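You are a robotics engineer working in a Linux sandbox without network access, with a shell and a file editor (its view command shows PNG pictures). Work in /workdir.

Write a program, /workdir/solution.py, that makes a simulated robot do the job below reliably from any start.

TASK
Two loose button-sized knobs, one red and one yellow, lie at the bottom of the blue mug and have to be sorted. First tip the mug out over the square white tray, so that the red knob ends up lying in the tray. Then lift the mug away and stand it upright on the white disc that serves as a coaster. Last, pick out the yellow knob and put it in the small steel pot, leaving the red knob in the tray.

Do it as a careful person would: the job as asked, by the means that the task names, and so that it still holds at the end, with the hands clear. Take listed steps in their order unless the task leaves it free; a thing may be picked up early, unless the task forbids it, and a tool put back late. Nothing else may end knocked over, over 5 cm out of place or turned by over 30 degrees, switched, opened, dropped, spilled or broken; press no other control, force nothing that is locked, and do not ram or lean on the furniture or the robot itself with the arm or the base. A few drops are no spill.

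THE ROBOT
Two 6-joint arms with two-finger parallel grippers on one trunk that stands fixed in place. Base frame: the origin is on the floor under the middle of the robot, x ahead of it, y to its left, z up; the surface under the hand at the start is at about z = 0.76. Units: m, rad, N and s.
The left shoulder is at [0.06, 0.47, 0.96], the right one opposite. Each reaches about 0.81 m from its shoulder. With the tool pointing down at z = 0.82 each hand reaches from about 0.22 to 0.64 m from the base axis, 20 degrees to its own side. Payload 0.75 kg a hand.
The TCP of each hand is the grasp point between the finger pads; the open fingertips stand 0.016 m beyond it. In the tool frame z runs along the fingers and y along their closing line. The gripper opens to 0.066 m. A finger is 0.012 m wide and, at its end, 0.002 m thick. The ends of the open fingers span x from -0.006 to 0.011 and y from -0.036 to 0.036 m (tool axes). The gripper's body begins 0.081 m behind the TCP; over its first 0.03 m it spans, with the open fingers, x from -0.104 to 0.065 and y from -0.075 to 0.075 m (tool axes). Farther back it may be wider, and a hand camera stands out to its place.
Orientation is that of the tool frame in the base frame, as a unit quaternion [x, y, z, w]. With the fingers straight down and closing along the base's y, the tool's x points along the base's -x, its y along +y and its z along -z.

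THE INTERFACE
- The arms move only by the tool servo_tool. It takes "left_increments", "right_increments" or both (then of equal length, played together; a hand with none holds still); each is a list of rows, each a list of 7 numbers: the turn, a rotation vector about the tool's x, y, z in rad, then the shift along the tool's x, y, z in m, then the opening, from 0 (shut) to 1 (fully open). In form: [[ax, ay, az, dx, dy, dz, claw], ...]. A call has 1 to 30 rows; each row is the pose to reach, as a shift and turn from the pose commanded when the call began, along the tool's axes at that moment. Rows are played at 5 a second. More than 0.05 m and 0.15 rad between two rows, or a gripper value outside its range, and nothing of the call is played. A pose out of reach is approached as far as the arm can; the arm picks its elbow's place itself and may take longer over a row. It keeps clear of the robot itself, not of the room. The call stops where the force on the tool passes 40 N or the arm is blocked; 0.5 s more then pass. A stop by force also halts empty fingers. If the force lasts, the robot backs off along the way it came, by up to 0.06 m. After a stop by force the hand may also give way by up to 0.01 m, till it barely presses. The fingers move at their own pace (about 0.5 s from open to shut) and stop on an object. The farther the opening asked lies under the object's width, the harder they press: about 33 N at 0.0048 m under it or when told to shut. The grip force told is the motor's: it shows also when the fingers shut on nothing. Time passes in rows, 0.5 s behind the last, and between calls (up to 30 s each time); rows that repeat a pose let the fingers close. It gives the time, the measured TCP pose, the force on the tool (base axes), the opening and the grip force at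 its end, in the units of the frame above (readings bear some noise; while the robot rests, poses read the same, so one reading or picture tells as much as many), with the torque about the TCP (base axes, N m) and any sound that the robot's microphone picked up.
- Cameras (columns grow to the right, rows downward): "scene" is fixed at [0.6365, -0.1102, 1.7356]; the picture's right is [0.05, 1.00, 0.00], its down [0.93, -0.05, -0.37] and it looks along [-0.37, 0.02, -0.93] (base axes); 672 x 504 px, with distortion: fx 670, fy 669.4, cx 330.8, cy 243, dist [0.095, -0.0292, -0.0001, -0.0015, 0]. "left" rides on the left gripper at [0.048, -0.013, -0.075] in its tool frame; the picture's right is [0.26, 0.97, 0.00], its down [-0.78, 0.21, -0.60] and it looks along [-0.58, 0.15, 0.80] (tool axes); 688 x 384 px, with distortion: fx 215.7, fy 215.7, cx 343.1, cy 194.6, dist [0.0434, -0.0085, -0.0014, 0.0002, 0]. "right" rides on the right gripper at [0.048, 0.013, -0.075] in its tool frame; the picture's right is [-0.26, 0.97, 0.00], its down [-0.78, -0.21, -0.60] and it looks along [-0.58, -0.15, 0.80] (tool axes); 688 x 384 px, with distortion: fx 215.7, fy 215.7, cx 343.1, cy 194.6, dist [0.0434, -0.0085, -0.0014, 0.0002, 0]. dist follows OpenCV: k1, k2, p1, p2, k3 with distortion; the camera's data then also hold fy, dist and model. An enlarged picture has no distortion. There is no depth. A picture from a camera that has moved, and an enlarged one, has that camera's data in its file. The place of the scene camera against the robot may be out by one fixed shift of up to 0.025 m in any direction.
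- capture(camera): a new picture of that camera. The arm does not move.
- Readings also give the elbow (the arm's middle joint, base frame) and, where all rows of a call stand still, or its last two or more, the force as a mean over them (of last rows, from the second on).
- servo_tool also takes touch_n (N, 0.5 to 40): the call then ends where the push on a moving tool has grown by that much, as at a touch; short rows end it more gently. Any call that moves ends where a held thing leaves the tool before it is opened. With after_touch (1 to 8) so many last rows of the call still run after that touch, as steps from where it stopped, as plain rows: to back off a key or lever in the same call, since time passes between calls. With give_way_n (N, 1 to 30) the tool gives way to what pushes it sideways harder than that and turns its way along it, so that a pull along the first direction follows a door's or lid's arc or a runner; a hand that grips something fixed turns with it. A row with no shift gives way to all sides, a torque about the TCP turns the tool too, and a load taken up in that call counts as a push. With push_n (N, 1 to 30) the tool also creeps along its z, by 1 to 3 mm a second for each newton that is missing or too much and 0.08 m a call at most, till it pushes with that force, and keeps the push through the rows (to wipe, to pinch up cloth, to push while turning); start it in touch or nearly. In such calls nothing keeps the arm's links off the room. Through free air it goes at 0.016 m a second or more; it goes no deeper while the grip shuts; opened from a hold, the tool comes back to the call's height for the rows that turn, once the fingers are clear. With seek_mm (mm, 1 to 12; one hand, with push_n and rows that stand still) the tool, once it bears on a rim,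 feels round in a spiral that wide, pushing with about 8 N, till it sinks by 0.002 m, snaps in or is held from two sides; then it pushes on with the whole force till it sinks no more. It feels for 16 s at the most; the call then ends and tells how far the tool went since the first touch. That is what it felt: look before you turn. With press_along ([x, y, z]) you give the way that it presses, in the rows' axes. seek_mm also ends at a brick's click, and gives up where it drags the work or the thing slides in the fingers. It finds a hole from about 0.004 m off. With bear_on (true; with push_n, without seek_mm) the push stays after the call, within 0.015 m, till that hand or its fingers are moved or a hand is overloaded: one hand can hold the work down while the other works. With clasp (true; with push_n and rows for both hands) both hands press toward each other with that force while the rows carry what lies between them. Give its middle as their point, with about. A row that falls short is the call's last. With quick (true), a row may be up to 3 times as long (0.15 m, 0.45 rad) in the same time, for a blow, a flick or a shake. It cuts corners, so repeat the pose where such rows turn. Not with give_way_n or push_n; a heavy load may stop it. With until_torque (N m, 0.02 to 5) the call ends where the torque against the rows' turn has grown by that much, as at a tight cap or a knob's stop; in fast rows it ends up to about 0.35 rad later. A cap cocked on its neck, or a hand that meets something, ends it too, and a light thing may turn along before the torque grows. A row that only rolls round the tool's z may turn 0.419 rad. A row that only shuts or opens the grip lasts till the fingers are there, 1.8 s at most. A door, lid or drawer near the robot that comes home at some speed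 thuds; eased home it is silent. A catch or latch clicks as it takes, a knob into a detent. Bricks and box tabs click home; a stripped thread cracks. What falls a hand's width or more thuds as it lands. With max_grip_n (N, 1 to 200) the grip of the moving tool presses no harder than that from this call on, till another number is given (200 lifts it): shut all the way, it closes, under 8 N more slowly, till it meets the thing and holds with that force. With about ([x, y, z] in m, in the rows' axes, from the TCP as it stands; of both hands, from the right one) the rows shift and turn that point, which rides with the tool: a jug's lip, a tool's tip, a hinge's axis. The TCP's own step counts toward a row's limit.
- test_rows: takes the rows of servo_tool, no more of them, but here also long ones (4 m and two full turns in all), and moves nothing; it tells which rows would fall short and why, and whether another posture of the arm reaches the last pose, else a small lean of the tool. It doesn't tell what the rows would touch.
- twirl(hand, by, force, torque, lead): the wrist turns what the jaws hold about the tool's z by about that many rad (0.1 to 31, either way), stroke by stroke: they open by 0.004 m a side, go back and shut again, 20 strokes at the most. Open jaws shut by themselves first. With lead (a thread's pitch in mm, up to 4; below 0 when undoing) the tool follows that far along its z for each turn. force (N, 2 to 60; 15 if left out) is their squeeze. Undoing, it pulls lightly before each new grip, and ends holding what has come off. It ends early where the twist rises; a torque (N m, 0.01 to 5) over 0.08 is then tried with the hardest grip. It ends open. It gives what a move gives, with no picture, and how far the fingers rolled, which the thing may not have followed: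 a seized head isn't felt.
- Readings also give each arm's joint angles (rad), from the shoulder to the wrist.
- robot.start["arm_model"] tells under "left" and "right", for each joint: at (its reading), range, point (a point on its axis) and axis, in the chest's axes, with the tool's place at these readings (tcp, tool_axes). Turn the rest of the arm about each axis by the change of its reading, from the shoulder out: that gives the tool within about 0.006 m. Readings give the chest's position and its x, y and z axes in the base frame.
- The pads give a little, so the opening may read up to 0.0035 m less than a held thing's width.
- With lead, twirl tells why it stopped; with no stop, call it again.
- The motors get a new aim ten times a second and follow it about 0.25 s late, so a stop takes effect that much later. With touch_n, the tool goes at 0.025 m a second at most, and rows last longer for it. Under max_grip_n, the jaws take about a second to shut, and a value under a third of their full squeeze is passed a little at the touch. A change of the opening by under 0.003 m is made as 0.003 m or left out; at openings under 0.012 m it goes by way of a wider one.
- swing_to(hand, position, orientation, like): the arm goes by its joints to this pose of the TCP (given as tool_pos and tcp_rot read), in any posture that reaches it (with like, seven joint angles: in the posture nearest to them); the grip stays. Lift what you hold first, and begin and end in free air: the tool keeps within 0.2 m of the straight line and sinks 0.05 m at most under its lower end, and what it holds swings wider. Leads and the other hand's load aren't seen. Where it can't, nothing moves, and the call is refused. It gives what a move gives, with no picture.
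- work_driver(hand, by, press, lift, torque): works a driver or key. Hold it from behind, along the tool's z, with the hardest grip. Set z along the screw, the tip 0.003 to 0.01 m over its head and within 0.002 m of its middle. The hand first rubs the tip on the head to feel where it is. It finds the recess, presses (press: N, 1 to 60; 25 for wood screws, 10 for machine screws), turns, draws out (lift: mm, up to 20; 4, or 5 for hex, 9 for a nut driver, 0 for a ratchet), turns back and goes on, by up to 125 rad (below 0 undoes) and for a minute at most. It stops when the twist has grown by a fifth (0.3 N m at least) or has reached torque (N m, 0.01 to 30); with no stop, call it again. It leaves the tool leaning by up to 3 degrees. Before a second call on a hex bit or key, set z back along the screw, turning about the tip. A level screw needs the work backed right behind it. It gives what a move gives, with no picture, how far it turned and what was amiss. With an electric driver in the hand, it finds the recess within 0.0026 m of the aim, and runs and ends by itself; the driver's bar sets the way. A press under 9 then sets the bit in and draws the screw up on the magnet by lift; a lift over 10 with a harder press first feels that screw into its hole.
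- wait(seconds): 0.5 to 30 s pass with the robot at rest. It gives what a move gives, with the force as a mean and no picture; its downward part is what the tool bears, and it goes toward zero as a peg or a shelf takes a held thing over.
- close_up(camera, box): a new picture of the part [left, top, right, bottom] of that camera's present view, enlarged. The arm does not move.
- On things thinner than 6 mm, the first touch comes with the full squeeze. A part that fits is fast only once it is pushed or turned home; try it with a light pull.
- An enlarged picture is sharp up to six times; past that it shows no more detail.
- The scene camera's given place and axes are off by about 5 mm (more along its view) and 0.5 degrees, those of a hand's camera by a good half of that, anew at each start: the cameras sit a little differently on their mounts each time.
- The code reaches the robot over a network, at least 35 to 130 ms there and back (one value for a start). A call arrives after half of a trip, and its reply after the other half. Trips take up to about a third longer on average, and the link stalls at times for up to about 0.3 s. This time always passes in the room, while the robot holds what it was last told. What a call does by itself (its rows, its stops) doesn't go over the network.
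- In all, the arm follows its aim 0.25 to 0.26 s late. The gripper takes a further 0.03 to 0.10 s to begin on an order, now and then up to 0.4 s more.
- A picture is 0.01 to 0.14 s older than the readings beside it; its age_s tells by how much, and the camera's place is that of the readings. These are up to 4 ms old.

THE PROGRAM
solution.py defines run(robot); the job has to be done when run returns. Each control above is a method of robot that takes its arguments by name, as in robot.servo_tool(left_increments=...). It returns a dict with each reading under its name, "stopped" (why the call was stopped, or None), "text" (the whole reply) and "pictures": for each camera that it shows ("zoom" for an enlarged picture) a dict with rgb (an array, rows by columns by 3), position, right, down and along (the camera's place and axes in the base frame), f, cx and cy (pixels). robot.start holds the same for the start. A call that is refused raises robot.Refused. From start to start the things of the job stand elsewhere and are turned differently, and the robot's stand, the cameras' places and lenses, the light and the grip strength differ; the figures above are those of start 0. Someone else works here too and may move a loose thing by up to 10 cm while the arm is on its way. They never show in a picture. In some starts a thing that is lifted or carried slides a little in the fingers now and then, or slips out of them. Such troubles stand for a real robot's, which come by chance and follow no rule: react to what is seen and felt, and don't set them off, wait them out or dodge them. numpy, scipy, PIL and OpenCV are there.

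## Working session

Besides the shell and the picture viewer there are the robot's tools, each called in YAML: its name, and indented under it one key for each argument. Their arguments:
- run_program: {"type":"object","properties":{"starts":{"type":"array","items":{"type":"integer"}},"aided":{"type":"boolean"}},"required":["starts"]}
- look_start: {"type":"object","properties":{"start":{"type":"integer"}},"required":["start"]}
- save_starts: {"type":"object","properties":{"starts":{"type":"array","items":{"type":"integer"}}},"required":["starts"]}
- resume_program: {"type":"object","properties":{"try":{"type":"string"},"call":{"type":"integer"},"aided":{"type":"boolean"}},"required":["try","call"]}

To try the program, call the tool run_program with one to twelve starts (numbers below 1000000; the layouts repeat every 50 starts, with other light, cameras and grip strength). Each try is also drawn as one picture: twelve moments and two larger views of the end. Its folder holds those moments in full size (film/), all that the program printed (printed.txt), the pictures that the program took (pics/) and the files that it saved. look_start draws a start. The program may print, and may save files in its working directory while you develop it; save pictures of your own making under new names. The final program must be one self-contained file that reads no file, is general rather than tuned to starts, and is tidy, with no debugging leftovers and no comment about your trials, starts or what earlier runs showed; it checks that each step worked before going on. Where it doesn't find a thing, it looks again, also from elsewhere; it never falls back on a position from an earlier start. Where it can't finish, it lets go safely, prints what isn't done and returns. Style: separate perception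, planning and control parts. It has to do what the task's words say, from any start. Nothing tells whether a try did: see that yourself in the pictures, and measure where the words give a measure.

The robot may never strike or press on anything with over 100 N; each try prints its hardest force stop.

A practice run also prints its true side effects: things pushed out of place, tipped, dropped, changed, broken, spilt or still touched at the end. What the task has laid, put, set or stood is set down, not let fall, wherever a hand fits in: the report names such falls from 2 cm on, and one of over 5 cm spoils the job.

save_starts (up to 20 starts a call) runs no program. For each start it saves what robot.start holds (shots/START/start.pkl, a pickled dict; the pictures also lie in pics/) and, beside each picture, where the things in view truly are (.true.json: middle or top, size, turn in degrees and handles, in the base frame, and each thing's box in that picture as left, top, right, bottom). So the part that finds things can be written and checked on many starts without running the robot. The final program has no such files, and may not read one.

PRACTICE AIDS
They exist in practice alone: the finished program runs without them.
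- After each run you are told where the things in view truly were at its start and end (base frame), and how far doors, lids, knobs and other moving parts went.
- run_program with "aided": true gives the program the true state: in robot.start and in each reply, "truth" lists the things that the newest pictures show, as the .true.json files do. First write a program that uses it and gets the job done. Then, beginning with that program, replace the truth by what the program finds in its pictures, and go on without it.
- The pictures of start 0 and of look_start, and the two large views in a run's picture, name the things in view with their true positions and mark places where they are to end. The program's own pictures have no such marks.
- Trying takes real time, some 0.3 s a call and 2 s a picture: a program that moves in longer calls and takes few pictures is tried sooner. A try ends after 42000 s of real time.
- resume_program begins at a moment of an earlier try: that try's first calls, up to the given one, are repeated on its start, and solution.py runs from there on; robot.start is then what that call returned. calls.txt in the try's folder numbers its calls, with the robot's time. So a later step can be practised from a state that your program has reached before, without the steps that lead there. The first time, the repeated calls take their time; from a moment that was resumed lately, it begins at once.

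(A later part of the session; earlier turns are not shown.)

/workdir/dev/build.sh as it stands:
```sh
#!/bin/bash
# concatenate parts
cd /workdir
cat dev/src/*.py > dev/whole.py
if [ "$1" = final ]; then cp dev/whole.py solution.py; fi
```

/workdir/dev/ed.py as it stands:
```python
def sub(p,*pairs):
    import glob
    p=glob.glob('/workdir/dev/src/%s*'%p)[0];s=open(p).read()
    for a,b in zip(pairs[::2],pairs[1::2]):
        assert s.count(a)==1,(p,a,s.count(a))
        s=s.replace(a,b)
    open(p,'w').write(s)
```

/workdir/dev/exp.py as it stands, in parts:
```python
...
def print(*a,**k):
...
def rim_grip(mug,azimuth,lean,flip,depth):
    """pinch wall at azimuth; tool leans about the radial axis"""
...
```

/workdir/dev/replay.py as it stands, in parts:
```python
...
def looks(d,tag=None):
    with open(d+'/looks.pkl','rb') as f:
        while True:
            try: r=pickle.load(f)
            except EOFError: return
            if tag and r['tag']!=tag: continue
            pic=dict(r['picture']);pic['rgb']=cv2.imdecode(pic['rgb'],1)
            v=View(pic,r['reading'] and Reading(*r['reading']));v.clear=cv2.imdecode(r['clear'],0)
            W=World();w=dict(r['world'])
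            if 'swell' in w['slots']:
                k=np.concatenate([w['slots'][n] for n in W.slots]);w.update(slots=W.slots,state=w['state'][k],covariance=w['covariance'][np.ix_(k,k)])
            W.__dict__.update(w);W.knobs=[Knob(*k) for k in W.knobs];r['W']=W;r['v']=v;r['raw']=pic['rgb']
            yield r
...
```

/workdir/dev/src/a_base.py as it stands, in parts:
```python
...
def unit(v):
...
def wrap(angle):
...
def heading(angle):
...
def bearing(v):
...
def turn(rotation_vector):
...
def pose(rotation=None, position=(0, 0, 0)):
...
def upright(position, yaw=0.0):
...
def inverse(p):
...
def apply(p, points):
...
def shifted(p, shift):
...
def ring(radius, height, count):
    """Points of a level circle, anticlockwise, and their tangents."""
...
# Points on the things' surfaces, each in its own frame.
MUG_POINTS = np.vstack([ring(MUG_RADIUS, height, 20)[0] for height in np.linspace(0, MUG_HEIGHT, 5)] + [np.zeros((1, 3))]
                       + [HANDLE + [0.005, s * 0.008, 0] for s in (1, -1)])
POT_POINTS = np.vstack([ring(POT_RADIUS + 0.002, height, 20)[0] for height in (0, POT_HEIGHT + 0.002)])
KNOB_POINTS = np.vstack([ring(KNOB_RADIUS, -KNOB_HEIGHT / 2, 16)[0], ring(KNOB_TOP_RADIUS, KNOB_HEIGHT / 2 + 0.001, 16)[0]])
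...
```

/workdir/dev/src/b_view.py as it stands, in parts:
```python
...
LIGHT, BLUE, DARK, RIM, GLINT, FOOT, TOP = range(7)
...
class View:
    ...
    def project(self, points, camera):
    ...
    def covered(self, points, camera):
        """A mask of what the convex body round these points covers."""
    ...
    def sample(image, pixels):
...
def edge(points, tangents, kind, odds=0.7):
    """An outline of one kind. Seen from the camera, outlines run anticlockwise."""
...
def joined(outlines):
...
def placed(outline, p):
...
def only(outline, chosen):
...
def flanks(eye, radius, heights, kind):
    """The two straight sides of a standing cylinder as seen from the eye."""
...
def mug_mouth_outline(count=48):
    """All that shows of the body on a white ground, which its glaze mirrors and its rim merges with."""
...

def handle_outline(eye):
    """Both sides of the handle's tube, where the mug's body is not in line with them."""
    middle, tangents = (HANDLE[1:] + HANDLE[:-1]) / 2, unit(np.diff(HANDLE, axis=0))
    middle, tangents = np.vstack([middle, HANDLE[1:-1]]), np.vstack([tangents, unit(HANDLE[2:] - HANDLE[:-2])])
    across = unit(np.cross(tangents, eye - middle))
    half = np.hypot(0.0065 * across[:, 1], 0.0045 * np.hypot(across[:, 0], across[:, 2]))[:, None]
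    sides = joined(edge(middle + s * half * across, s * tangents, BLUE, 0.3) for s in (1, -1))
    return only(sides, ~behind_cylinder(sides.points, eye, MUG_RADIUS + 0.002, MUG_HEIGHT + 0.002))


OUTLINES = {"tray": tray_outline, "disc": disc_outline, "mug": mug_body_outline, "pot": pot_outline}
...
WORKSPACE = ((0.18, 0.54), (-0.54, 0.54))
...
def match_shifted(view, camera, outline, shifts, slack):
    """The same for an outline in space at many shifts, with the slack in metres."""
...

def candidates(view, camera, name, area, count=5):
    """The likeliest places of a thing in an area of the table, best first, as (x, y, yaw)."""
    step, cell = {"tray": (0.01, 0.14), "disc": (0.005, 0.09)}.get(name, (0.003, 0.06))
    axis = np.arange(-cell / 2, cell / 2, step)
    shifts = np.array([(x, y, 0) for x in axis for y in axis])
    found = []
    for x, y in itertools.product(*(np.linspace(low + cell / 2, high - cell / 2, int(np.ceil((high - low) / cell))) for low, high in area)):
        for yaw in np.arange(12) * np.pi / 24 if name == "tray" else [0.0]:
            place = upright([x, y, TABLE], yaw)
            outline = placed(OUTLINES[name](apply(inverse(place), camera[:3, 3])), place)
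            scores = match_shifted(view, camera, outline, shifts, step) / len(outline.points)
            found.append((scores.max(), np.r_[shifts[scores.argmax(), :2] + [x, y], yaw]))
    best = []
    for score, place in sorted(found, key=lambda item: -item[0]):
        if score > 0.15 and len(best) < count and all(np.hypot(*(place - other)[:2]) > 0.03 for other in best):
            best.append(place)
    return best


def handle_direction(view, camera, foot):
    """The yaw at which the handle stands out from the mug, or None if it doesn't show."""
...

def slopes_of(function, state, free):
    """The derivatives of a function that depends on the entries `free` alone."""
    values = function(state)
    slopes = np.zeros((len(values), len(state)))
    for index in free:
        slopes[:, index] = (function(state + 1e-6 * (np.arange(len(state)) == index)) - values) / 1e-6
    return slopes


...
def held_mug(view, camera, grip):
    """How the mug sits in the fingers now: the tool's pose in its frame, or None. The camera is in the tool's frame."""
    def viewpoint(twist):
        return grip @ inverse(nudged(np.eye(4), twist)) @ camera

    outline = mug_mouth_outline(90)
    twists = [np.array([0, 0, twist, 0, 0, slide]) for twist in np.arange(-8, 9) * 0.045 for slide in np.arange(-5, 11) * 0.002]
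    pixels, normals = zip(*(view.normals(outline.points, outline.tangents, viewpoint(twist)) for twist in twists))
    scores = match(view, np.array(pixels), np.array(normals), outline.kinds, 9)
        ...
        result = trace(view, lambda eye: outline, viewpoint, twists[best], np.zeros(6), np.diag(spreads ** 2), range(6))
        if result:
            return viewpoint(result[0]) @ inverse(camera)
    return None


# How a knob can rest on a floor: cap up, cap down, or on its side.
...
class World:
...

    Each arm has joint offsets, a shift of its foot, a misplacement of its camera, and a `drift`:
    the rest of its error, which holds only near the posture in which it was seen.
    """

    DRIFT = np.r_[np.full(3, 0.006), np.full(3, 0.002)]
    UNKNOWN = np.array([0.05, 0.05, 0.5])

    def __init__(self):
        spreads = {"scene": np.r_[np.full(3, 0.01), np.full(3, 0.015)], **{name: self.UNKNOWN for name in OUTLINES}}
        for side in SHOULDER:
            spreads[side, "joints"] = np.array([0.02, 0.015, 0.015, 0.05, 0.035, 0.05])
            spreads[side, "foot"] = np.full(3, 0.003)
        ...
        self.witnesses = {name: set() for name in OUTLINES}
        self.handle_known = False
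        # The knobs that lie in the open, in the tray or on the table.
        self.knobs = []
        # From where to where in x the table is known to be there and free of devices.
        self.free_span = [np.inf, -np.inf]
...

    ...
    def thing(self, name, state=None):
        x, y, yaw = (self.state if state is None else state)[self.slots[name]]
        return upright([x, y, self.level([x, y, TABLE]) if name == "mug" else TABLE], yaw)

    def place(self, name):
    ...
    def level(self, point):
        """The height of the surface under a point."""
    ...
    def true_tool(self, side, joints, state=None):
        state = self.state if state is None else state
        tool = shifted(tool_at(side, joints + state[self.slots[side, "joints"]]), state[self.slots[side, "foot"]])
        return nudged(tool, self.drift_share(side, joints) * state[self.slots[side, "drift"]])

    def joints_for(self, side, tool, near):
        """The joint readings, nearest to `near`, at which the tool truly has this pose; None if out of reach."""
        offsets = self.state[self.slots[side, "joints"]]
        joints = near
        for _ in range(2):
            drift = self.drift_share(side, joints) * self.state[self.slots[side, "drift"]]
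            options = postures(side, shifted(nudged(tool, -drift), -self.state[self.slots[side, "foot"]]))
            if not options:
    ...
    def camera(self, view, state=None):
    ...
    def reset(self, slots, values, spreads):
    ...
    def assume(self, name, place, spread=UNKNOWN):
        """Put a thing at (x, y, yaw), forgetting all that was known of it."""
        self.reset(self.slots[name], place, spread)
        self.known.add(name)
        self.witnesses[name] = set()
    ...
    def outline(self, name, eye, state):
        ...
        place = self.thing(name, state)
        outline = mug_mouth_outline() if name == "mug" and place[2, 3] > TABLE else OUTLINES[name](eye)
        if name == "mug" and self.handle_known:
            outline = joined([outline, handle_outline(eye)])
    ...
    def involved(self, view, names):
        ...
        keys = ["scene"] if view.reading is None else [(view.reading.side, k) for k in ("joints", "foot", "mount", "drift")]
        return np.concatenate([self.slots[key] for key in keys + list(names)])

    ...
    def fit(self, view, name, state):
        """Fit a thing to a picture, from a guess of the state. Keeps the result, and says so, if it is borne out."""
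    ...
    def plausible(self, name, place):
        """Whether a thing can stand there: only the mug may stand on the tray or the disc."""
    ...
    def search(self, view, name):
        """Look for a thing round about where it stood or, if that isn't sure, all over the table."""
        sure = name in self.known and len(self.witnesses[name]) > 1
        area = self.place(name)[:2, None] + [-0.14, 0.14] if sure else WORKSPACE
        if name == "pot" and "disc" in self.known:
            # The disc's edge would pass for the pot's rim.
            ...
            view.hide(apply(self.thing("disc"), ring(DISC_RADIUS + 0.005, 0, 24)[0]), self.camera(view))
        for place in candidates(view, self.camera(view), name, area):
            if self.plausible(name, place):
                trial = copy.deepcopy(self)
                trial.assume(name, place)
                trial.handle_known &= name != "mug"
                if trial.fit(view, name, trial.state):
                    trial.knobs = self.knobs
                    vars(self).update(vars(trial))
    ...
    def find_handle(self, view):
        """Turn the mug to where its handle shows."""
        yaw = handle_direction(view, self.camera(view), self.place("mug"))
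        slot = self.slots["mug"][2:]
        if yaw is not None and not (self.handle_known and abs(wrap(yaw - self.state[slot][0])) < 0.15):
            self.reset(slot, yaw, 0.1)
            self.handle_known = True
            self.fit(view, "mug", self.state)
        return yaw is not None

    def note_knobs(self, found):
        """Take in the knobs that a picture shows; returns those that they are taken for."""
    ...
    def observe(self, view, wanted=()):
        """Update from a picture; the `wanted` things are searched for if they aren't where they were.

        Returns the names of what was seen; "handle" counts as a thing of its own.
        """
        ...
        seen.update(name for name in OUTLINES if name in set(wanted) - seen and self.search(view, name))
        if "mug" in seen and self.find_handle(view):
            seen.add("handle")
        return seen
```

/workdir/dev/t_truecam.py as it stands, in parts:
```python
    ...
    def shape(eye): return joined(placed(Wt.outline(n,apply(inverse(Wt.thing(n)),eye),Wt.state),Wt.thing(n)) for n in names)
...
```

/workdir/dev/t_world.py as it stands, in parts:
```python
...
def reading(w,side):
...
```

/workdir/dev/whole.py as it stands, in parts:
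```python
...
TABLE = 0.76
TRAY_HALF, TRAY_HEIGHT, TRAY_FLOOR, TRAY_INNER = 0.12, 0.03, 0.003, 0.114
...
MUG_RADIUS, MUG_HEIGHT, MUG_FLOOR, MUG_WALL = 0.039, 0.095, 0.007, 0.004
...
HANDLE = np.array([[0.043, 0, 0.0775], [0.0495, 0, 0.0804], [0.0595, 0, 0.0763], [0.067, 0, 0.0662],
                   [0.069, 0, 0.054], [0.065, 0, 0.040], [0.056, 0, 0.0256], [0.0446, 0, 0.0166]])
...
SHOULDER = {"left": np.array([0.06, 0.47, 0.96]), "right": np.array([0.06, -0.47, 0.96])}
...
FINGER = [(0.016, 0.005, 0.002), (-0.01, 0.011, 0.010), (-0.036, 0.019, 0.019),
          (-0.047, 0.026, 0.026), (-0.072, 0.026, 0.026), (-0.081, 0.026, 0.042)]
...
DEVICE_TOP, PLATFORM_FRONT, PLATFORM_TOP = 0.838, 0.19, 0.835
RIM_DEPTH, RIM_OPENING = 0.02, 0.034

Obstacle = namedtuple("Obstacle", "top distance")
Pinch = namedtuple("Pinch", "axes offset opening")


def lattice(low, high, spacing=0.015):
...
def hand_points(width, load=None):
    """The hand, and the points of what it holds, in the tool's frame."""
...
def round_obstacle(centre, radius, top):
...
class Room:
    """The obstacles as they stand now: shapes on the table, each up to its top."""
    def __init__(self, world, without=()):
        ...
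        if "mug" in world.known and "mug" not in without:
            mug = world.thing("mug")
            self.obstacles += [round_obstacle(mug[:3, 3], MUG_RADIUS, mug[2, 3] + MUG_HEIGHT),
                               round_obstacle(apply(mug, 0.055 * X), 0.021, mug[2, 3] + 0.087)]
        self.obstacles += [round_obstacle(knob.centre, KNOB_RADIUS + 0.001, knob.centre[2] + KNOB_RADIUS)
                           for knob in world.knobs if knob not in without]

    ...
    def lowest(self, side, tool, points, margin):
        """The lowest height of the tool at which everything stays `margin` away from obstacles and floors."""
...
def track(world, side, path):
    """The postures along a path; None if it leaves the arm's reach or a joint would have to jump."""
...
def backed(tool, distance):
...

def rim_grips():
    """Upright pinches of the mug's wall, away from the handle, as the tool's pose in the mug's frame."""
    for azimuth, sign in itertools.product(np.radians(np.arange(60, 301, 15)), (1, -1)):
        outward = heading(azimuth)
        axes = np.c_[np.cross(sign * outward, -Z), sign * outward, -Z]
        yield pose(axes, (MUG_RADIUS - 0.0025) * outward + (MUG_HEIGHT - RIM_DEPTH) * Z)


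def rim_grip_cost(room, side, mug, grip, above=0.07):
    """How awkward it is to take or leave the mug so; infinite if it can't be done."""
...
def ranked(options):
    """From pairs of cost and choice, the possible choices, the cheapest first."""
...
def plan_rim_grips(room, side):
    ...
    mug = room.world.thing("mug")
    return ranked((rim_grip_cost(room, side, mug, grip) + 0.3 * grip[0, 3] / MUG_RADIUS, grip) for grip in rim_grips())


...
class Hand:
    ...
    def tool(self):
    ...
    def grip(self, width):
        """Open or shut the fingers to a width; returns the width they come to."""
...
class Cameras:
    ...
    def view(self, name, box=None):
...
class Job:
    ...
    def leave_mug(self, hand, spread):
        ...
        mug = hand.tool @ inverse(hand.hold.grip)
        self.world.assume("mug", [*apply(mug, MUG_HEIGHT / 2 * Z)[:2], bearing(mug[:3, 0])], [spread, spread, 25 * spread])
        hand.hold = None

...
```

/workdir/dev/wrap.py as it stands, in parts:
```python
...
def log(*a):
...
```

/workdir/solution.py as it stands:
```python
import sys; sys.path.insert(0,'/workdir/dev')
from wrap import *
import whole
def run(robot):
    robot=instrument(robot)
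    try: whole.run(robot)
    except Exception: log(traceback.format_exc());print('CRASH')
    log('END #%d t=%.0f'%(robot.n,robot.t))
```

View /tmp/m.png

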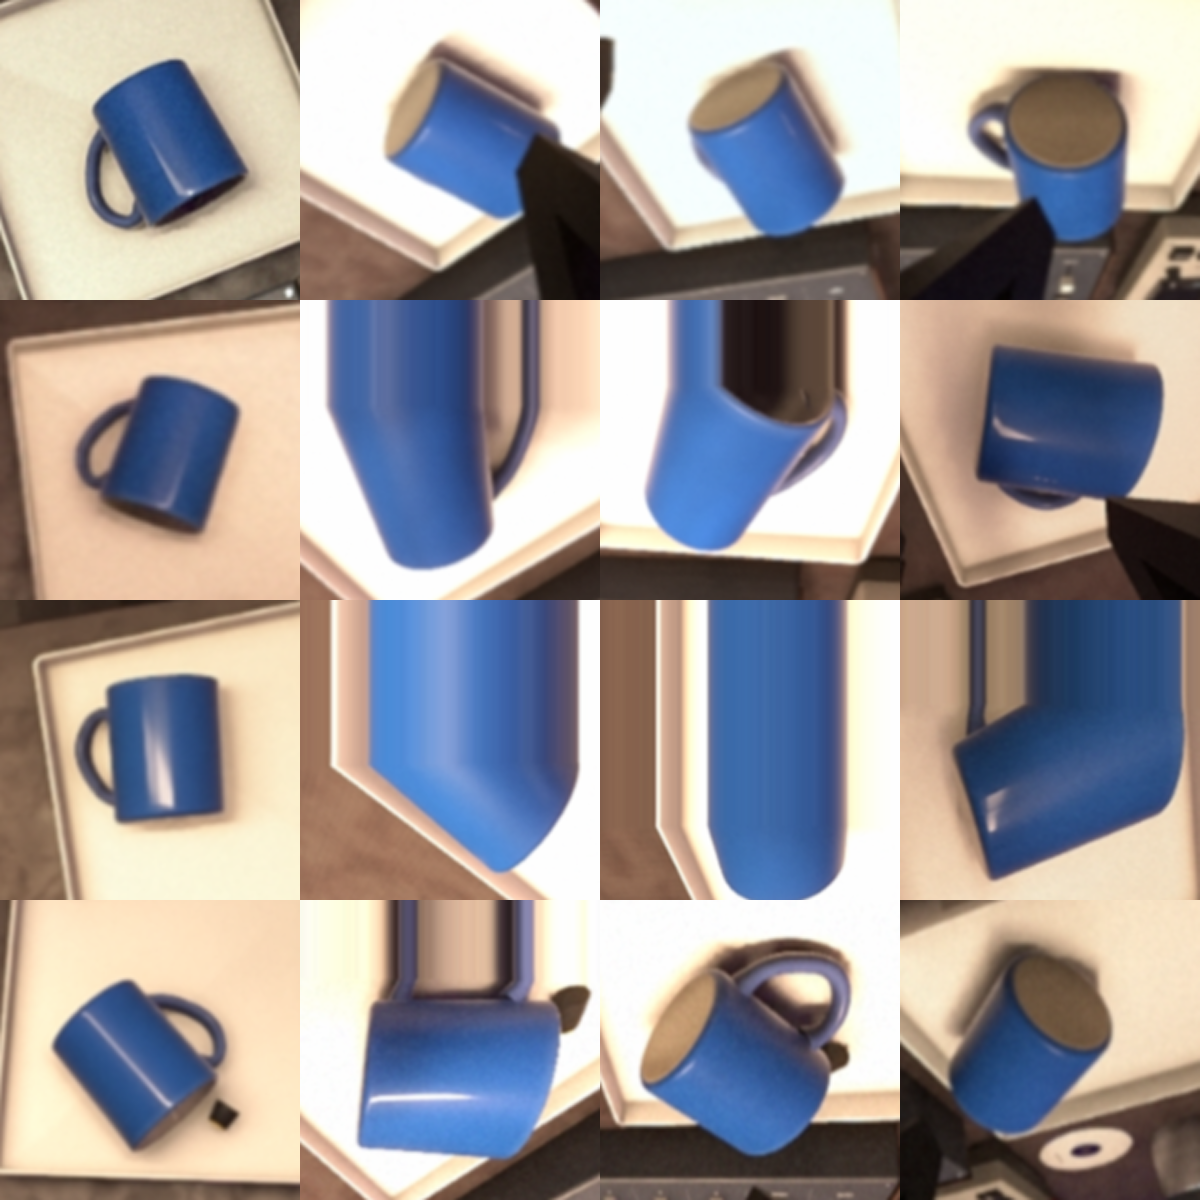

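```bash
cd /workdir && cp -r dev/src /tmp/src_before_lying && python3 - <<'E'
import sys; sys.path.insert(0,'dev')
from ed import sub
s=open('dev/src/b_view.py').read()
a=s.index('def candidates(');b=s.index('def slopes_of')
s=s[:a]+'''def candidates(view, camera, shape, attitudes, area, step):
    """The likeliest poses, best first, of a thing that may be in any of these attitudes anywhere in an area of the table."""
    cell = min(0.14, 20 * step)
    axis = np.arange(-cell / 2, cell / 2, step)
    shifts = np.array([(x, y, 0) for x in axis for y in axis])
    middles = [np.linspace(low + cell / 2, high - cell / 2, int(np.ceil((high - low) / cell))) for low, high in area]
    found = []
    for x, y, attitude in itertools.product(*middles, attitudes):
        place = shifted(attitude, [x, y, TABLE])
        outline = placed(shape(apply(inverse(place), camera[:3, 3])), place)
        scores = match_shifted(view, camera, outline, shifts, step) / len(outline.points)
        found.append((scores.max(), shifted(place, shifts[scores.argmax()])))
    best = []
    for score, place in sorted(found, key=lambda item: -item[0]):
        if score > 0.15 and len(best) < 5 and all(np.linalg.norm((place - other)[:3, 3]) > 0.03 for other in best):
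            best.append(place)
    return best


def handle_turn(view, camera, mug):
    """How far the mug has to be turned about its axis for its handle to fit the picture, and how well that then fits."""
    angles, scores = np.arange(-60, 60) * np.pi / 60, []
    for angle in angles:
        place = mug @ pose(turn(Z * angle))
        outline = placed(handle_outline(apply(inverse(place), camera[:3, 3])), place)
        scores.append(match_shifted(view, camera, outline, np.zeros((1, 3)), 0.004)[0] if len(outline.points) else 0)
    return angles[np.argmax(scores)], max(scores)


'''+s[b:]
open('dev/src/b_view.py','w').write(s)
sub('b_','''def handle_outline(eye):''','''def fallen_mug_outline(eye):
    """The border of the blue side, and the rest of whichever end shows."""
    parts = flanks(eye, MUG_RADIUS - 0.0007, np.linspace(0.008, 0.087, 12), BLUE)
    for height, outward in ((0.002, -1), (MUG_HEIGHT - 0.001, 1)):
        points, tangents = ring(MUG_RADIUS - 0.001, height, 36)
        sight = unit(eye - points)
        facing = (sight * np.cross(tangents, Z)).sum(axis=1)
        parts += [only(edge(points, -outward * tangents, BLUE), facing > 0.15),
                  only(edge(points, outward * tangents, GLINT, 0.3), (facing <= 0.15) & (outward * sight[:, 2] > 0.3))]
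    return joined(parts)


def fallen_attitudes():
    """Ways for the mug to lie or lean on a floor at the origin, short of telling its ends apart."""
    for tilt, count, span in ((0.55, 12, 2 * np.pi), (1.15, 20, 2 * np.pi), (np.pi / 2, 12, np.pi)):
        for direction in np.arange(count) * span / count:
            axes = turn(tilt * heading(direction))
            yield pose(axes, (MUG_RADIUS * np.sin(tilt) + TRAY_FLOOR) * Z - MUG_HEIGHT / 2 * axes[:, 2] * [1, 1, 0])


def handle_outline(eye):''',
'''        for side in SHOULDER:
            spreads[side, "joints"]''','''        spreads["lean"] = self.LEAN
        for side in SHOULDER:
            spreads[side, "joints"]''',
'''    UNKNOWN = np.array([0.05, 0.05, 0.5])
''','''    UNKNOWN = np.array([0.05, 0.05, 0.5])
    LEAN = np.array([0.2, 0.2, 0.01])
''',
'''    Each arm has joint offsets,''','''    A thing has x, y and yaw. A fallen mug also has a `lean`: a level rotation vector, and its foot's height.
    Each arm has joint offsets,''',
'''        self.handle_known = False
''','''        self.handle_known = False
        # Whether the mug has been dropped, and the evidence that its ends have been told apart rightly.
        self.mug_dropped, self.mouth_evidence = False, 0.0
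''',
'''        x, y, yaw = (self.state if state is None else state)[self.slots[name]]
        return upright([x, y, self.level([x, y, TABLE]) if name == "mug" else TABLE], yaw)
''','''        state = self.state if state is None else state
        x, y, yaw = state[self.slots[name]]
        if name == "mug" and self.mug_fallen:
            *lean, height = state[self.slots["lean"]]
            return pose(turn([*lean, 0]) @ turn(Z * yaw), [x, y, height])
        return upright([x, y, self.level([x, y]) if name == "mug" else TABLE], yaw)

    @property
    def mug_fallen(self):
        return bool(self.state[self.slots["lean"]].any())
''',
'''        """Put a thing at (x, y, yaw), forgetting all that was known of it."""
        self.reset(self.slots[name], place, spread)
''','''        """Put a thing in a pose, forgetting all that was known of it."""
        lean = unit(np.cross(Z, place[:3, 2])) * np.arccos(min(1.0, place[2, 2]))
        self.reset(self.slots[name], [*place[:2, 3], bearing(turn(-lean) @ place[:3, 0])], spread)
        if name == "mug":
            self.reset(self.slots["lean"], [*lean[:2], place[2, 3]] if np.linalg.norm(lean) > 0.1 else 0, self.LEAN)
''',
'''        outline = mug_mouth_outline() if name == "mug" and place[2, 3] > TABLE else OUTLINES[name](eye)
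''','''        if name == "mug" and self.mug_fallen:
            return fallen_mug_outline(eye)
        outline = mug_mouth_outline() if name == "mug" and place[2, 3] > TABLE else OUTLINES[name](eye)
''',
'''        return np.concatenate([self.slots[key] for key in keys + list(names)])''',
'''        return np.concatenate([self.slots[key] for key in keys + list(names) + ["lean"] * ("mug" in names and self.mug_fallen)])''',
'''        for place in candidates(view, self.camera(view), name, area):
            if self.plausible(name, place):
''','''        attitudes = [pose(turn(Z * yaw)) for yaw in np.arange(12 if name == "tray" else 1) * np.pi / 24]
        places = candidates(view, self.camera(view), OUTLINES[name], attitudes, area, {"tray": 0.01, "disc": 0.005}.get(name, 0.003))
        if name == "mug" and self.mug_dropped:
            places += candidates(view, self.camera(view), fallen_mug_outline, fallen_attitudes(), nearby, 0.006)
        for place in places:
            if self.plausible(name, place[:3, 3]):
''',
'''        sure = name in self.known and len(self.witnesses[name]) > 1
        area = self.place(name)[:2, None] + [-0.14, 0.14] if sure else WORKSPACE
''','''        nearby = self.place(name)[:2, None] + [-0.14, 0.14]
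        area = nearby if name in self.known and len(self.witnesses[name]) > 1 else WORKSPACE
''',
'''        yaw = handle_direction(view, self.camera(view), self.place("mug"))
        slot = self.slots["mug"][2:]
        if yaw is not None and not (self.handle_known and abs(wrap(yaw - self.state[slot][0])) < 0.15):
            self.reset(slot, yaw, 0.1)
            self.handle_known = True
            self.fit(view, "mug", self.state)
        return yaw is not None
''','''        angle, score = handle_turn(view, self.camera(view), self.thing("mug"))
        slot = self.slots["mug"][2:]
        if score > 4 and not (self.handle_known and abs(angle) < 0.15):
            self.reset(slot, self.state[slot] + angle, 0.1)
            self.handle_known = True
            self.fit(view, "mug", self.state)
        return score > 4
''')
sub('e_','''        self.world.assume("mug", [*apply(mug, MUG_HEIGHT / 2 * Z)[:2], bearing(mug[:3, 0])], [spread, spread, 25 * spread])
''','''        self.world.assume("mug", upright(apply(mug, MUG_HEIGHT / 2 * Z), bearing(mug[:3, 0])), [spread, spread, 25 * spread])
''')
s=open('dev/replay.py').read()
s=s.replace("            W.__dict__.update(w);","""            if 'lean' not in w['slots']:
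                st,cv=W.state.copy(),W.covariance.copy();ks=[k for k in W.slots if k!='lean']
                a=np.concatenate([W.slots[k] for k in ks]);b=np.concatenate([w['slots'][k] for k in ks])
                st[a]=w['state'][b];cv[np.ix_(a,a)]=w['covariance'][np.ix_(b,b)];w.update(slots=W.slots,state=st,covariance=cv)
            W.__dict__.update(w);""")
open('dev/replay.py','w').write(s)
E
dev/build.sh; cat dev/t_world.py | sed -n 1,40p
cat > dev/t_fallen.py <<'E'
"""t_fallen.py RUN... : every look after the last slip, searched afresh for a fallen mug"""
import sys,re,time; sys.path.insert(0,'/workdir/dev')
from replay import *
from multiprocessing import Pool
FLIP=pose(turn(X*np.pi),MUG_HEIGHT*Z)
def one(a):
    d='/workdir/runs/'+a;n0=int(re.findall(r'PRINT #(\d+).*slipped',open(d+'/log.txt').read())[-1]);out=[];ims=[]
    for r in looks(d,'look'):
        if r['n']<=n0: continue
        W,v=r['W'],r['v'];W.mug_dropped=True;t0=time.process_time();seen=W.observe(v,['mug']);dt=time.process_time()-t0
        m=W.thing('mug');cam=W.camera(v);s='%s #%d %s %.0fs '%(a[4:],r['n'],v.reading.side[0] if v.reading else 's',dt)
        if 'mug' in seen:
            s+='c %s dir %4.0f tilt %3.0f h %.1f/%.1f'%(apply(m,MUG_HEIGHT/2*Z).round(3),np.degrees(bearing(m[:3,2])),np.degrees(np.arccos(m[2,2])),handle_turn(v,cam,m)[1],handle_turn(v,cam,m@FLIP)[1])
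            for tag,p in(('mouth',m),('foot',m@FLIP)):
                f=unit(cam[:3,3]-apply(p,MUG_HEIGHT*Z))@p[:3,2]
                if f>.2:
                    k=(v.covered(apply(p,ring(.029,MUG_HEIGHT,24)[0]),cam)&v.clear)>0
                    if k.any(): x=np.log(v.rgb[k].mean(axis=1)+10);s+=' %s f%.2f n%d m%.0f sd%.2f'%(tag,f,k.sum(),np.exp(x.mean())-10,x.std())
        out.append(s)
    return out
if __name__=='__main__':
    for o in Pool(4).map(one,sys.argv[1:]): print('\n'.join(o))
E
nproc; time python3 dev/t_fallen.py 023_start52 023_start53 023_start56 023_start59
```

```text
import sys,pickle,time; sys.path.insert(0,'/workdir/dev')
from whole import *
np.set_printoptions(precision=4,suppress=True,linewidth=200)
def reading(w,side):
    return Reading(side,np.delete(w[side+'_joint angles'],2),pose(Rotation.from_quat(w[side+'_tcp_rot']).as_matrix(),w[side+'_tool_pos']),w[side+'_width'])
def truths(tr):
    o={}
    for t in tr:
        if 'centre' not in t: continue
        n={'mug':'mug','badge tub':'tray','blank disc':'disc','cleaning pot':'pot'}.get(t['name'])
        if n:
            c=np.array(t['centre'][:2]);y=np.radians(t['yaw'])
            if n=='mug': c=c-0.019*heading(y)[:2]
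            o[n]=np.r_[c,y]
    return o
def draw(W,v,seen):
    im=np.ascontiguousarray((v.rgb*(0.6+0.4*v.clear[...,None])).astype(np.uint8));cam=W.camera(v)
    for n in W.known:
        o=placed(W.outline(n,apply(inverse(W.thing(n)),cam[:3,3]),W.state),W.thing(n))
        for p in v.project(o.points,cam):
            if np.abs(p).max()<3000: cv2.circle(im,tuple(int(a) for a in p*16),16,(0,255,0) if n in seen else (255,0,0),-1,cv2.LINE_AA,4)
    return im
def err(W,T):
    s=''
    for n in('tray','disc','pot','mug'):
        if n in W.known and n in T:
            e=W.state[W.slots[n]]-T[n];a=wrap(e[2]) if n=='mug' else wrap(4*e[2])/4 if n=='tray' else 0
            s+=' %s %5.1f %5.1f'%(n,e[0]*1e3,e[1]*1e3)+(' %5.1f°'%np.degrees(a) if n in('mug','tray') else '')
    return s
if __name__=='__main__':
  for d in sys.argv[1:]:
    log=pickle.load(open(d+'/log.pkl','rb'));T={}
    for s,w,c in log: T={**truths(c['truth']),**T}
    W=World();ims=[];print(d)
    for s,w,c in log:
        t0=time.time();v=View(c['pictures'][s],None if s=='scene' else reading(w,s))
        seen=W.observe(v,[n for n in OUTLINES if n not in W.known])
        print('  %5s %.1fs %-28s'%(s,time.time()-t0,','.join(sorted(seen))),err(W,T))
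        ims.append(cv2.resize(draw(W,v,seen),(688,440)))
    while len(ims)%3: ims.append(ims[0]*0)
2
start52 #55 s 5s c [ 0.399 -0.079  0.815] dir    8 tilt  88 h 25.6/12.3
start52 #56 r 4s c [ 0.355 -0.098  0.823] dir -121 tilt  31 h 3.1/4.0 mouth f0.99 n955 m105 sd0.10
start52 #57 l 6s c [ 0.379 -0.054  0.822] dir  111 tilt  59 h 2.7/2.9 mouth f0.97 n823 m92 sd0.21
start52 #59 l 6s c [0.399 0.1   0.818] dir -171 tilt  42 h 0.0/0.0 mouth f0.99 n4506 m210 sd0.37
start52 #61 l 7s c [ 0.388 -0.075  0.81 ] dir    9 tilt  86 h 1.9/3.6 foot f0.47 n584 m118 sd0.07
start52 #63 l 6s c [ 0.395 -0.081  0.801] dir   10 tilt  86 h 1.0/1.0 foot f0.23 n316 m162 sd0.06
start52 #65 l 7s c [ 0.389 -0.076  0.811] dir    8 tilt  87 h 2.8/1.0 foot f0.36 n494 m135 sd0.07
start52 #68 r 5s c [ 0.394 -0.078  0.807] dir    9 tilt  87 h 0.0/0.0 foot f0.22 n697 m139 sd0.04
start52 #70 r 6s c [ 0.388 -0.077  0.81 ] dir    9 tilt  89 h 8.0/3.9 foot f0.47 n825 m110 sd0.07
start52 #72 r 5s c [ 0.396 -0.081  0.806] dir    5 tilt  86 h 2.7/0.7 foot f0.25 n1163 m116 sd0.04
start52 #74 r 4s c [0.448 0.083 0.808] dir    0 tilt   0 h 0.0/0.0 mouth f0.31 n243 m103 sd0.29
start53 #81 s 5s c [ 0.374 -0.038  0.809] dir  -29 tilt  91 h 4.8/14.1
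start53 #82 r 4s c [ 0.374 -0.04   0.808] dir  -30 tilt  89 h 0.1/0.1
start53 #83 l 4s c [ 0.381 -0.055  0.781] dir  -32 tilt  92 h 4.1/4.7 foot f0.59 n503 m61 sd0.34
start53 #85 l 4s c [ 0.377 -0.041  0.795] dir  -30 tilt  95 h 9.3/9.3
start53 #87 l 5s c [ 0.375 -0.037  0.802] dir  -30 tilt  91 h 3.0/7.5 foot f0.43 n480 m44 sd0.37
start53 #89 l 4s c [ 0.376 -0.04   0.799] dir  -29 tilt  90 h 7.0/5.0
start53 #91 l 6s c [ 0.375 -0.037  0.803] dir  -30 tilt  91 h 3.7/7.7 foot f0.44 n499 m46 sd0.37
start53 #94 r 5s c [ 0.374 -0.04   0.809] dir  -29 tilt  93 h 3.9/6.8
start53 #96 r 5s c [ 0.375 -0.042  0.809] dir  -28 tilt  93 h 1.0/0.4
start53 #98 r 5s c [ 0.374 -0.039  0.809] dir  -29 tilt  94 h 3.9/6.5
start53 #100 r 5s c [ 0.375 -0.041  0.809] dir  -28 tilt  92 h 4.4/7.1
start56 #58 s 5s c [ 0.355 -0.109  0.822] dir   -4 tilt  92 h 8.1/14.3
start56 #59 r 4s c [ 0.349 -0.112  0.803] dir   -4 tilt  91 h 7.6/12.5 foot f0.26 n281 m45 sd0.35
start56 #60 l 4s c [ 0.35  -0.102  0.814] dir  158 tilt  73 h 0.0/0.0 mouth f0.66 n732 m94 sd0.35
start56 #62 l 4s c [ 0.577 -0.154  0.823] dir  146 tilt  62 h 0.0/0.0 mouth f0.99 n1394 m122 sd0.17
start56 #64 l 4s 
start56 #66 l 4s c [ 0.583 -0.158  0.819] dir  147 tilt  65 h 0.0/0.0 mouth f0.99 n1306 m114 sd0.18
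start56 #68 l 5s 
start56 #71 r 5s 
start56 #73 r 4s c [0.426 0.021 0.81 ] dir    0 tilt   0 h 0.0/0.0 mouth f0.55 n447 m175 sd0.45
start56 #75 r 5s 
start56 #77 r 5s c [ 0.354 -0.113  0.811] dir   -4 tilt  92 h 3.2/1.9
start59 #61 s 5s c [ 0.402 -0.055  0.813] dir   40 tilt  88 h 21.7/8.1
start59 #62 r 5s c [ 0.399 -0.054  0.798] dir   41 tilt  86 h 15.6/6.6 foot f0.52 n399 m88 sd0.07
start59 #63 l 6s c [ 0.379 -0.04   0.802] dir  105 tilt  84 h 3.0/2.0 mouth f0.71 n544 m115 sd0.36
start59 #65 l 4s c [ 0.398 -0.055  0.806] dir   42 tilt  86 h 4.6/3.4
start59 #67 l 4s c [ 0.396 -0.056  0.806] dir   44 tilt  85 h 14.3/11.7 foot f0.29 n685 m163 sd0.05
start59 #69 l 4s c [ 0.397 -0.053  0.807] dir   42 tilt  86 h 4.4/3.7
start59 #71 l 4s c [ 0.394 -0.056  0.806] dir   43 tilt  85 h 15.9/12.4 foot f0.30 n725 m150 sd0.06
start59 #74 r 4s c [ 0.397 -0.059  0.809] dir   41 tilt  87 h 10.5/3.5
start59 #76 r 7s c [ 0.401 -0.057  0.802] dir   39 tilt  83 h 6.2/6.3 foot f0.22 n413 m95 sd0.04
start59 #78 r 4s c [ 0.394 -0.062  0.804] dir   39 tilt  86 h 6.9/4.0 foot f0.69 n1237 m91 sd0.09
start59 #80 r 6s c [ 0.396 -0.064  0.808] dir   39 tilt  86 h 0.2/1.9 foot f0.53 n943 m83 sd0.07
real	1m54.601s
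user	3m38.794s
sys	0m3.791s
```

```bash
cd /workdir && python3 - <<'E'
import sys; sys.path.insert(0,'dev')
from ed import sub
sub('b_','''            axes = turn(tilt * heading(direction))
''','''            axes = turn(Z * direction) @ turn(Y * tilt)
''',
'''def slopes_of(''','''def blueness(view, camera, mug):
    """How blue the side of a mug in this pose is, point by point, where it shows."""
    points = np.vstack([ring(MUG_RADIUS, height, 24)[0] for height in np.linspace(0.03, 0.085, 4)])
    facing = (unit(apply(inverse(mug), camera[:3, 3]) - points) * unit(points * [1, 1, 0])).sum(axis=1)
    pixels = view.project(apply(mug, points), camera)[:, None]
    return view.sample(view.channels[BLUE], pixels)[(view.sample(view.clear, pixels) > 0) & (facing[:, None] > 0.3)]


def mouth_score(view, camera, mug):
    """What speaks for a fallen mug's mouth being at this end: the handle's shape, and shadings that the flat foot lacks."""
    mouth = apply(mug, ring(MUG_RADIUS - 0.01, MUG_HEIGHT, 24)[0])
    shades = np.log(view.rgb[(view.covered(mouth, camera) & view.clear) > 0].mean(axis=1) + 10)
    shows = len(shades) > 100 and unit(camera[:3, 3] - mouth.mean(axis=0)) @ mug[:3, 2] > 0.2
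    return handle_turn(view, camera, mug)[1] / 6 + (np.clip((shades.std() - 0.18) / 0.08, -1.2, 1.2) if shows else 0) + 3 * mug[2, 2] ** 3


def slopes_of(''',
'''        # Whether the mug has been dropped, and the evidence that its ends have been told apart rightly.
        self.mug_dropped, self.mouth_evidence = False, 0.0
''','''        # Whether the mug may have fallen over, and the evidence that its ends have then been told apart rightly.
        self.mug_handled, self.mouth_evidence = False, 0.0
''','self.mug_dropped:','self.mug_handled:',
'''                trial.handle_known &= name != "mug"
                if trial.fit(view, name, trial.state):
''','''                if name == "mug":
                    trial.handle_known, trial.mouth_evidence = False, 0.0
                if trial.fit(view, name, trial.state):
''',
'''        if result:
            self.state, self.covariance = result
            self.witnesses[name].add(view.reading and view.reading.side)
        return bool(result)
''','''        if result and name == "mug":
            blue = blueness(view, self.camera(view, result[0]), self.thing(name, result[0])) > 0.02
            if blue.sum() < max(0.7 * len(blue) - 4, 20 * self.mug_fallen):
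                return False
        if result:
            self.state, self.covariance = result
            self.witnesses[name].add(view.reading and view.reading.side)
        return bool(result)
''',
'''    def note_knobs(self, found):''','''    def find_mouth(self, view):
        """Turn a fallen mug end for end if the pictures speak for that; tells whether its ends are known."""
        camera, mug = self.camera(view), self.thing("mug")
        other = mug @ pose(turn(X * np.pi), MUG_HEIGHT * Z)
        self.mouth_evidence += mouth_score(view, camera, mug) - mouth_score(view, camera, other)
        if self.mouth_evidence < 0:
            self.mouth_evidence *= -1
            self.assume("mug", other)
            self.fit(view, "mug", self.state)
        self.find_handle(view)
        return self.mouth_evidence > 1

    def note_knobs(self, found):''',
'''        Returns the names of what was seen; "handle" counts as a thing of its own.''','''        Returns the names of what was seen, and "turn" if it showed which way the mug is turned.''',
'''        if "mug" in seen and self.find_handle(view):
            seen.add("handle")''','''        if "mug" in seen and (self.find_mouth(view) if self.mug_fallen else self.find_handle(view)):
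            seen.add("turn")''')
sub('c_','''            mug = world.thing("mug")
            self.obstacles += [round_obstacle(mug[:3, 3], MUG_RADIUS, mug[2, 3] + MUG_HEIGHT),
                               round_obstacle(apply(mug, 0.055 * X), 0.021, mug[2, 3] + 0.087)]
''','''            mug = world.thing("mug")
            middle, body = apply(mug, MUG_HEIGHT / 2 * Z), apply(mug, MUG_BODY)
            self.obstacles += [round_obstacle(middle, np.hypot(*(body - middle)[:, :2].T).max(), body[:, 2].max()),
                               round_obstacle(middle + 0.055 * mug[:3, 0], 0.021, apply(mug, HANDLE)[:, 2].max() + 0.007)]
''',
'''def rim_grips():
    """Upright pinches of the mug's wall, away from the handle, as the tool's pose in the mug's frame."""
    for azimuth, sign in itertools.product(np.radians(np.arange(60, 301, 15)), (1, -1)):
        outward = heading(azimuth)
        axes = np.c_[np.cross(sign * outward, -Z), sign * outward, -Z]
        yield pose(axes, (MUG_RADIUS - 0.0025) * outward + (MUG_HEIGHT - RIM_DEPTH) * Z)
''','''def rim_grip(azimuth, sign, slant=0.0):
    """A pinch of the mug's wall, as the tool's pose in the mug's frame. With a slant the fingers come from outside."""
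    outward, half = heading(azimuth), (RIM_DEPTH + FINGER[0][0]) / 2
    axes = turn(slant * np.cross(Z, outward)) @ np.c_[np.cross(sign * outward, -Z), sign * outward, -Z]
    middle = (MUG_RADIUS - 0.0025) * outward + (MUG_HEIGHT - half) * Z
    return pose(axes, middle + (half * np.cos(slant) - FINGER[0][0]) * axes[:, 2])
''',
'''    return ranked((rim_grip_cost(room, side, mug, grip) + 0.3 * grip[0, 3] / MUG_RADIUS, grip) for grip in rim_grips())
''','''    grips = [rim_grip(*place) for place in RIM_PLACES]
    return ranked((rim_grip_cost(room, side, mug, grip) + 0.3 * grip[0, 3] / MUG_RADIUS, grip) for grip in grips)


def raising_path(mug, place, slant):
    """The tool's way from a slanted pinch on: it rocks the fallen mug on its foot into line with the fingers, and lifts it."""
    foot = apply(mug, ring(MUG_RADIUS, 0, 24)[0])
    pivot, hinge = pose(None, foot[foot[:, 2].argmin()]), mug[:3, :3] @ np.cross(Z, heading(place[0]))
    path = [pivot @ pose(turn(angle * hinge)) @ inverse(pivot) @ mug @ rim_grip(*place, slant - angle) for angle in np.linspace(0, slant, 6)]
    return path + [shifted(path[-1], 0.025 * Z)]


def plan_raisings(room):
    """Ways to take the fallen mug by the upper part of its rim, the best first."""
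    mug, options = room.world.thing("mug"), []
    for side, place, slant in itertools.product(SHOULDER, RIM_PLACES, np.arange(7) * 0.16):
        uppermost = heading(place[0]) @ unit(mug[2, :3] * [1, 1, 0])
        if uppermost > 0.6:
            opening, path = RIM_OPENING + 0.03 * np.sin(slant), raising_path(mug, place, slant)
            approach = backed(path[0], 0.075)
            joints = track(room.world, side, [approach] + path)
            if joints and all(room.lowest(side, tool, hand_points(opening), 0.008) < tool[2, 3] for tool in (approach, path[0])):
                options.append(((slant / 0.5) ** 2 + 6 * (1 - uppermost) + max(map(strain, joints)), Raising(side, place, slant, opening)))
    return ranked(options)
''',
'''RIM_DEPTH, RIM_OPENING = 0.02, 0.034
''','''RIM_DEPTH, RIM_OPENING = 0.02, 0.034
# Where the mug's wall can be pinched: the azimuth from its handle, and which finger is outside.
RIM_PLACES = list(itertools.product(np.radians(np.arange(60, 301, 15)), (1, -1)))
''','''Pinch = namedtuple("Pinch", "axes offset opening")
''','''Pinch = namedtuple("Pinch", "axes offset opening")
Raising = namedtuple("Raising", "side place slant opening")
''')
sub('a_','''MUG_POINTS = np.vstack([ring(MUG_RADIUS, height, 20)[0] for height in np.linspace(0, MUG_HEIGHT, 5)] + [np.zeros((1, 3))]
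                       + [HANDLE + [0.005, s * 0.008, 0] for s in (1, -1)])
''','''MUG_BODY = np.vstack([ring(MUG_RADIUS, height, 20)[0] for height in np.linspace(0, MUG_HEIGHT, 5)] + [np.zeros((1, 3))])
MUG_POINTS = np.vstack([MUG_BODY] + [HANDLE + [0.005, s * 0.008, 0] for s in (1, -1)])
''')
s=open('dev/t_fallen.py').read()
s=s.replace('W.mug_dropped=True','W.mug_handled=True')
s=s.replace("""        W,v=r['W'],r['v'];""","""        if W is None or os.environ.get('FRESH'): W=r['W']
        v=r['v'];""").replace("out=[];ims=[]","out=[];W=None").replace('import sys,re,time','import sys,re,time,os')
a=s.index("            for tag,p in");b=s.index("        out.append")
s=s[:a]+"            b=blueness(v,cam,m);s+=' ev %.1f blue %d/%d %s'%(W.mouth_evidence,(b>.02).sum(),len(b),'turn' in seen)\n"+s[b:]
s=s.replace("    return out","""    if W.mug_fallen: out.append(str([(o.side,round(np.degrees(o.place[0])),round(np.degrees(o.slant))) for o in plan_raisings(Room(W,without=['mug']))[:6]]))
    return out""")
open('dev/t_fallen.py','w').write(s)
E
dev/build.sh; time python3 dev/t_fallen.py 023_start52 023_start53 023_start56 023_start59 021_start14 | cut -c6-120 | awk 'length>22'
```

```text
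52 #55 s 5s c [ 0.399 -0.079  0.815] dir    8 tilt  88 h 25.6/12.3 ev 2.2 blue 36/36 True
52 #59 l 1s c [ 0.394 -0.08   0.801] dir    8 tilt  89 h 1.7/2.4 ev 2.8 blue 20/24 True
52 #61 l 1s c [ 0.395 -0.079  0.802] dir    8 tilt  87 h 3.4/5.7 ev 3.6 blue 32/35 True
52 #63 l 4s c [ 0.398 -0.085  0.793] dir -172 tilt  90 h 3.0/2.6 ev 0.3 blue 28/31 False
52 #65 l 1s c [ 0.39  -0.076  0.81 ] dir    9 tilt  86 h 2.0/2.0 ev 1.4 blue 32/32 True
52 #68 r 1s c [ 0.393 -0.078  0.807] dir    9 tilt  86 h 0.0/0.0 ev 2.6 blue 30/30 True
52 #72 r 2s c [ 0.395 -0.08   0.806] dir    9 tilt  87 h 3.1/0.8 ev 4.2 blue 32/32 True
53 #81 s 4s c [ 0.374 -0.038  0.811] dir  151 tilt  88 h 13.7/4.7 ev 1.5 blue 34/40 True
53 #82 r 1s c [ 0.375 -0.038  0.807] dir  151 tilt  90 h 0.5/0.3 ev 1.5 blue 31/33 True
53 #83 l 0s c [ 0.375 -0.037  0.804] dir  151 tilt  90 h 7.7/4.4 ev 3.3 blue 27/30 True
53 #85 l 0s c [ 0.375 -0.037  0.804] dir  151 tilt  89 h 7.4/8.6 ev 3.1 blue 28/30 True
53 #87 l 1s c [ 0.375 -0.038  0.802] dir  151 tilt  89 h 8.6/3.8 ev 5.1 blue 27/30 True
53 #89 l 0s c [ 0.375 -0.038  0.802] dir  151 tilt  89 h 5.1/7.2 ev 4.7 blue 30/30 True
53 #91 l 1s c [ 0.375 -0.038  0.801] dir  151 tilt  89 h 9.0/3.5 ev 6.9 blue 27/30 True
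53 #94 r 1s c [ 0.375 -0.038  0.802] dir  151 tilt  89 h 8.3/3.7 ev 7.6 blue 30/31 True
53 #96 r 2s c [ 0.377 -0.038  0.802] dir  151 tilt  89 h 1.0/1.5 ev 7.5 blue 31/31 True
53 #98 r 2s c [ 0.376 -0.038  0.802] dir  151 tilt  88 h 8.3/3.6 ev 8.3 blue 30/31 True
53 #100 r 1s c [ 0.376 -0.038  0.802] dir  151 tilt  88 h 8.1/5.0 ev 8.8 blue 31/31 True
ft', 240, 28), ('right', 240, 28), ('left', 255, 28), ('right', 240, 28), ('right', 225, 28), ('left', 240, 37)]
56 #58 s 5s c [ 0.356 -0.109  0.828] dir  175 tilt  87 h 14.1/7.1 ev 0.9 blue 32/36 False
56 #59 r 1s c [ 0.352 -0.112  0.804] dir  176 tilt  88 h 11.5/7.5 ev 2.8 blue 36/36 True
56 #60 l 1s c [ 0.352 -0.112  0.803] dir  176 tilt  89 h 0.6/0.3 ev 3.5 blue 32/36 True
56 #64 l 3s c [ 0.349 -0.103  0.81 ] dir    0 tilt   0 h 0.0/0.0 ev 0.0 blue 0/0 False
56 #66 l 4s c [ 0.351 -0.111  0.802] dir   -5 tilt  93 h 1.8/1.5 ev 0.1 blue 20/20 False
56 #73 r 1s c [ 0.353 -0.111  0.804] dir   -3 tilt  94 h 4.6/2.0 ev 0.7 blue 30/34 False
56 #77 r 1s c [ 0.352 -0.111  0.805] dir   -3 tilt  94 h 3.8/1.4 ev 1.1 blue 30/32 True
ght', 300, 55), ('right', 300, 55)]
59 #61 s 5s c [ 0.402 -0.055  0.813] dir   40 tilt  88 h 22.1/8.5 ev 2.3 blue 35/36 True
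59 #63 l 1s c [ 0.4   -0.056  0.804] dir   40 tilt  88 h 4.4/3.4 ev 2.5 blue 29/30 True
59 #65 l 0s c [ 0.4   -0.056  0.805] dir   41 tilt  87 h 4.5/3.9 ev 2.6 blue 35/36 True
59 #67 l 1s c [ 0.398 -0.056  0.804] dir   41 tilt  86 h 14.1/12.5 ev 4.1 blue 31/34 True
59 #69 l 1s c [ 0.398 -0.056  0.804] dir   41 tilt  86 h 4.6/3.6 ev 4.2 blue 32/36 True
59 #71 l 1s c [ 0.398 -0.056  0.804] dir   41 tilt  86 h 16.1/13.0 ev 6.0 blue 32/35 True
59 #74 r 1s c [ 0.398 -0.057  0.804] dir   41 tilt  86 h 9.6/3.6 ev 7.0 blue 32/32 True
59 #76 r 1s c [ 0.398 -0.058  0.804] dir   41 tilt  86 h 9.0/5.8 ev 8.7 blue 32/33 True
59 #78 r 1s c [ 0.397 -0.058  0.804] dir   41 tilt  86 h 8.7/5.4 ev 10.5 blue 28/28 True
59 #80 r 2s c [ 0.397 -0.059  0.803] dir   41 tilt  86 h 2.0/3.1 ev 11.5 blue 31/32 True
ft', 90, 37), ('left', 90, 37), ('left', 75, 37), ('left', 75, 37), ('left', 90, 46), ('left', 90, 46)]
14 #56 l 4s c [ 0.275 -0.037  0.825] dir  121 tilt  64 h 2.6/2.2 ev 1.8 blue 24/24 True
14 #57 s 1s c [ 0.276 -0.042  0.818] dir  121 tilt  65 h 14.7/7.0 ev 3.3 blue 36/36 True
14 #58 r 2s c [ 0.275 -0.042  0.818] dir  121 tilt  65 h 1.0/0.9 ev 3.8 blue 36/36 True
14 #60 l 1s c [ 0.275 -0.042  0.817] dir  121 tilt  65 h 0.4/0.1 ev 5.5 blue 29/29 True
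14 #61 s 0s c [ 0.275 -0.042  0.817] dir  121 tilt  65 h 19.4/8.3 ev 7.7 blue 36/36 True
14 #62 r 1s c [ 0.275 -0.042  0.817] dir  121 tilt  65 h 0.8/0.6 ev 8.2 blue 36/36 True
14 #64 l 0s c [ 0.275 -0.042  0.817] dir  121 tilt  65 h 5.6/4.2 ev 10.1 blue 28/32 True
14 #65 s 1s c [ 0.275 -0.042  0.817] dir  121 tilt  65 h 3.2/4.4 ev 10.3 blue 23/24 True
14 #66 r 0s c [ 0.275 -0.042  0.817] dir  121 tilt  65 h 1.2/0.8 ev 10.8 blue 34/36 True
14 #69 s 0s c [ 0.274 -0.042  0.817] dir  121 tilt  65 h 19.3/8.2 ev 12.8 blue 36/36 True
14 #70 r 1s c [ 0.275 -0.042  0.817] dir  121 tilt  65 h 0.7/0.5 ev 13.3 blue 36/36 True
14 #72 l 1s c [ 0.275 -0.041  0.817] dir  121 tilt  65 h 0.0/0.0 ev 14.9 blue 24/25 True
14 #73 s 0s c [ 0.274 -0.042  0.817] dir  121 tilt  65 h 19.6/8.5 ev 16.9 blue 36/36 True
14 #74 r 1s c [ 0.275 -0.042  0.817] dir  121 tilt  65 h 0.8/0.5 ev 17.4 blue 36/36 True
14 #76 l 0s c [ 0.275 -0.042  0.817] dir  121 tilt  65 h 13.2/8.8 ev 19.8 blue 23/29 True
14 #77 s 0s c [ 0.274 -0.042  0.817] dir  121 tilt  65 h 19.7/8.6 ev 21.8 blue 36/36 True
14 #78 r 1s c [ 0.275 -0.042  0.817] dir  121 tilt  65 h 1.1/0.4 ev 22.3 blue 36/36 True
ft', 210, 9), ('right', 210, 28), ('right', 210, 28), ('left', 210, 18), ('right', 225, 37), ('right', 225, 37)]
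real	0m59.100s
user	1m53.833s
sys	0m0.668s
```

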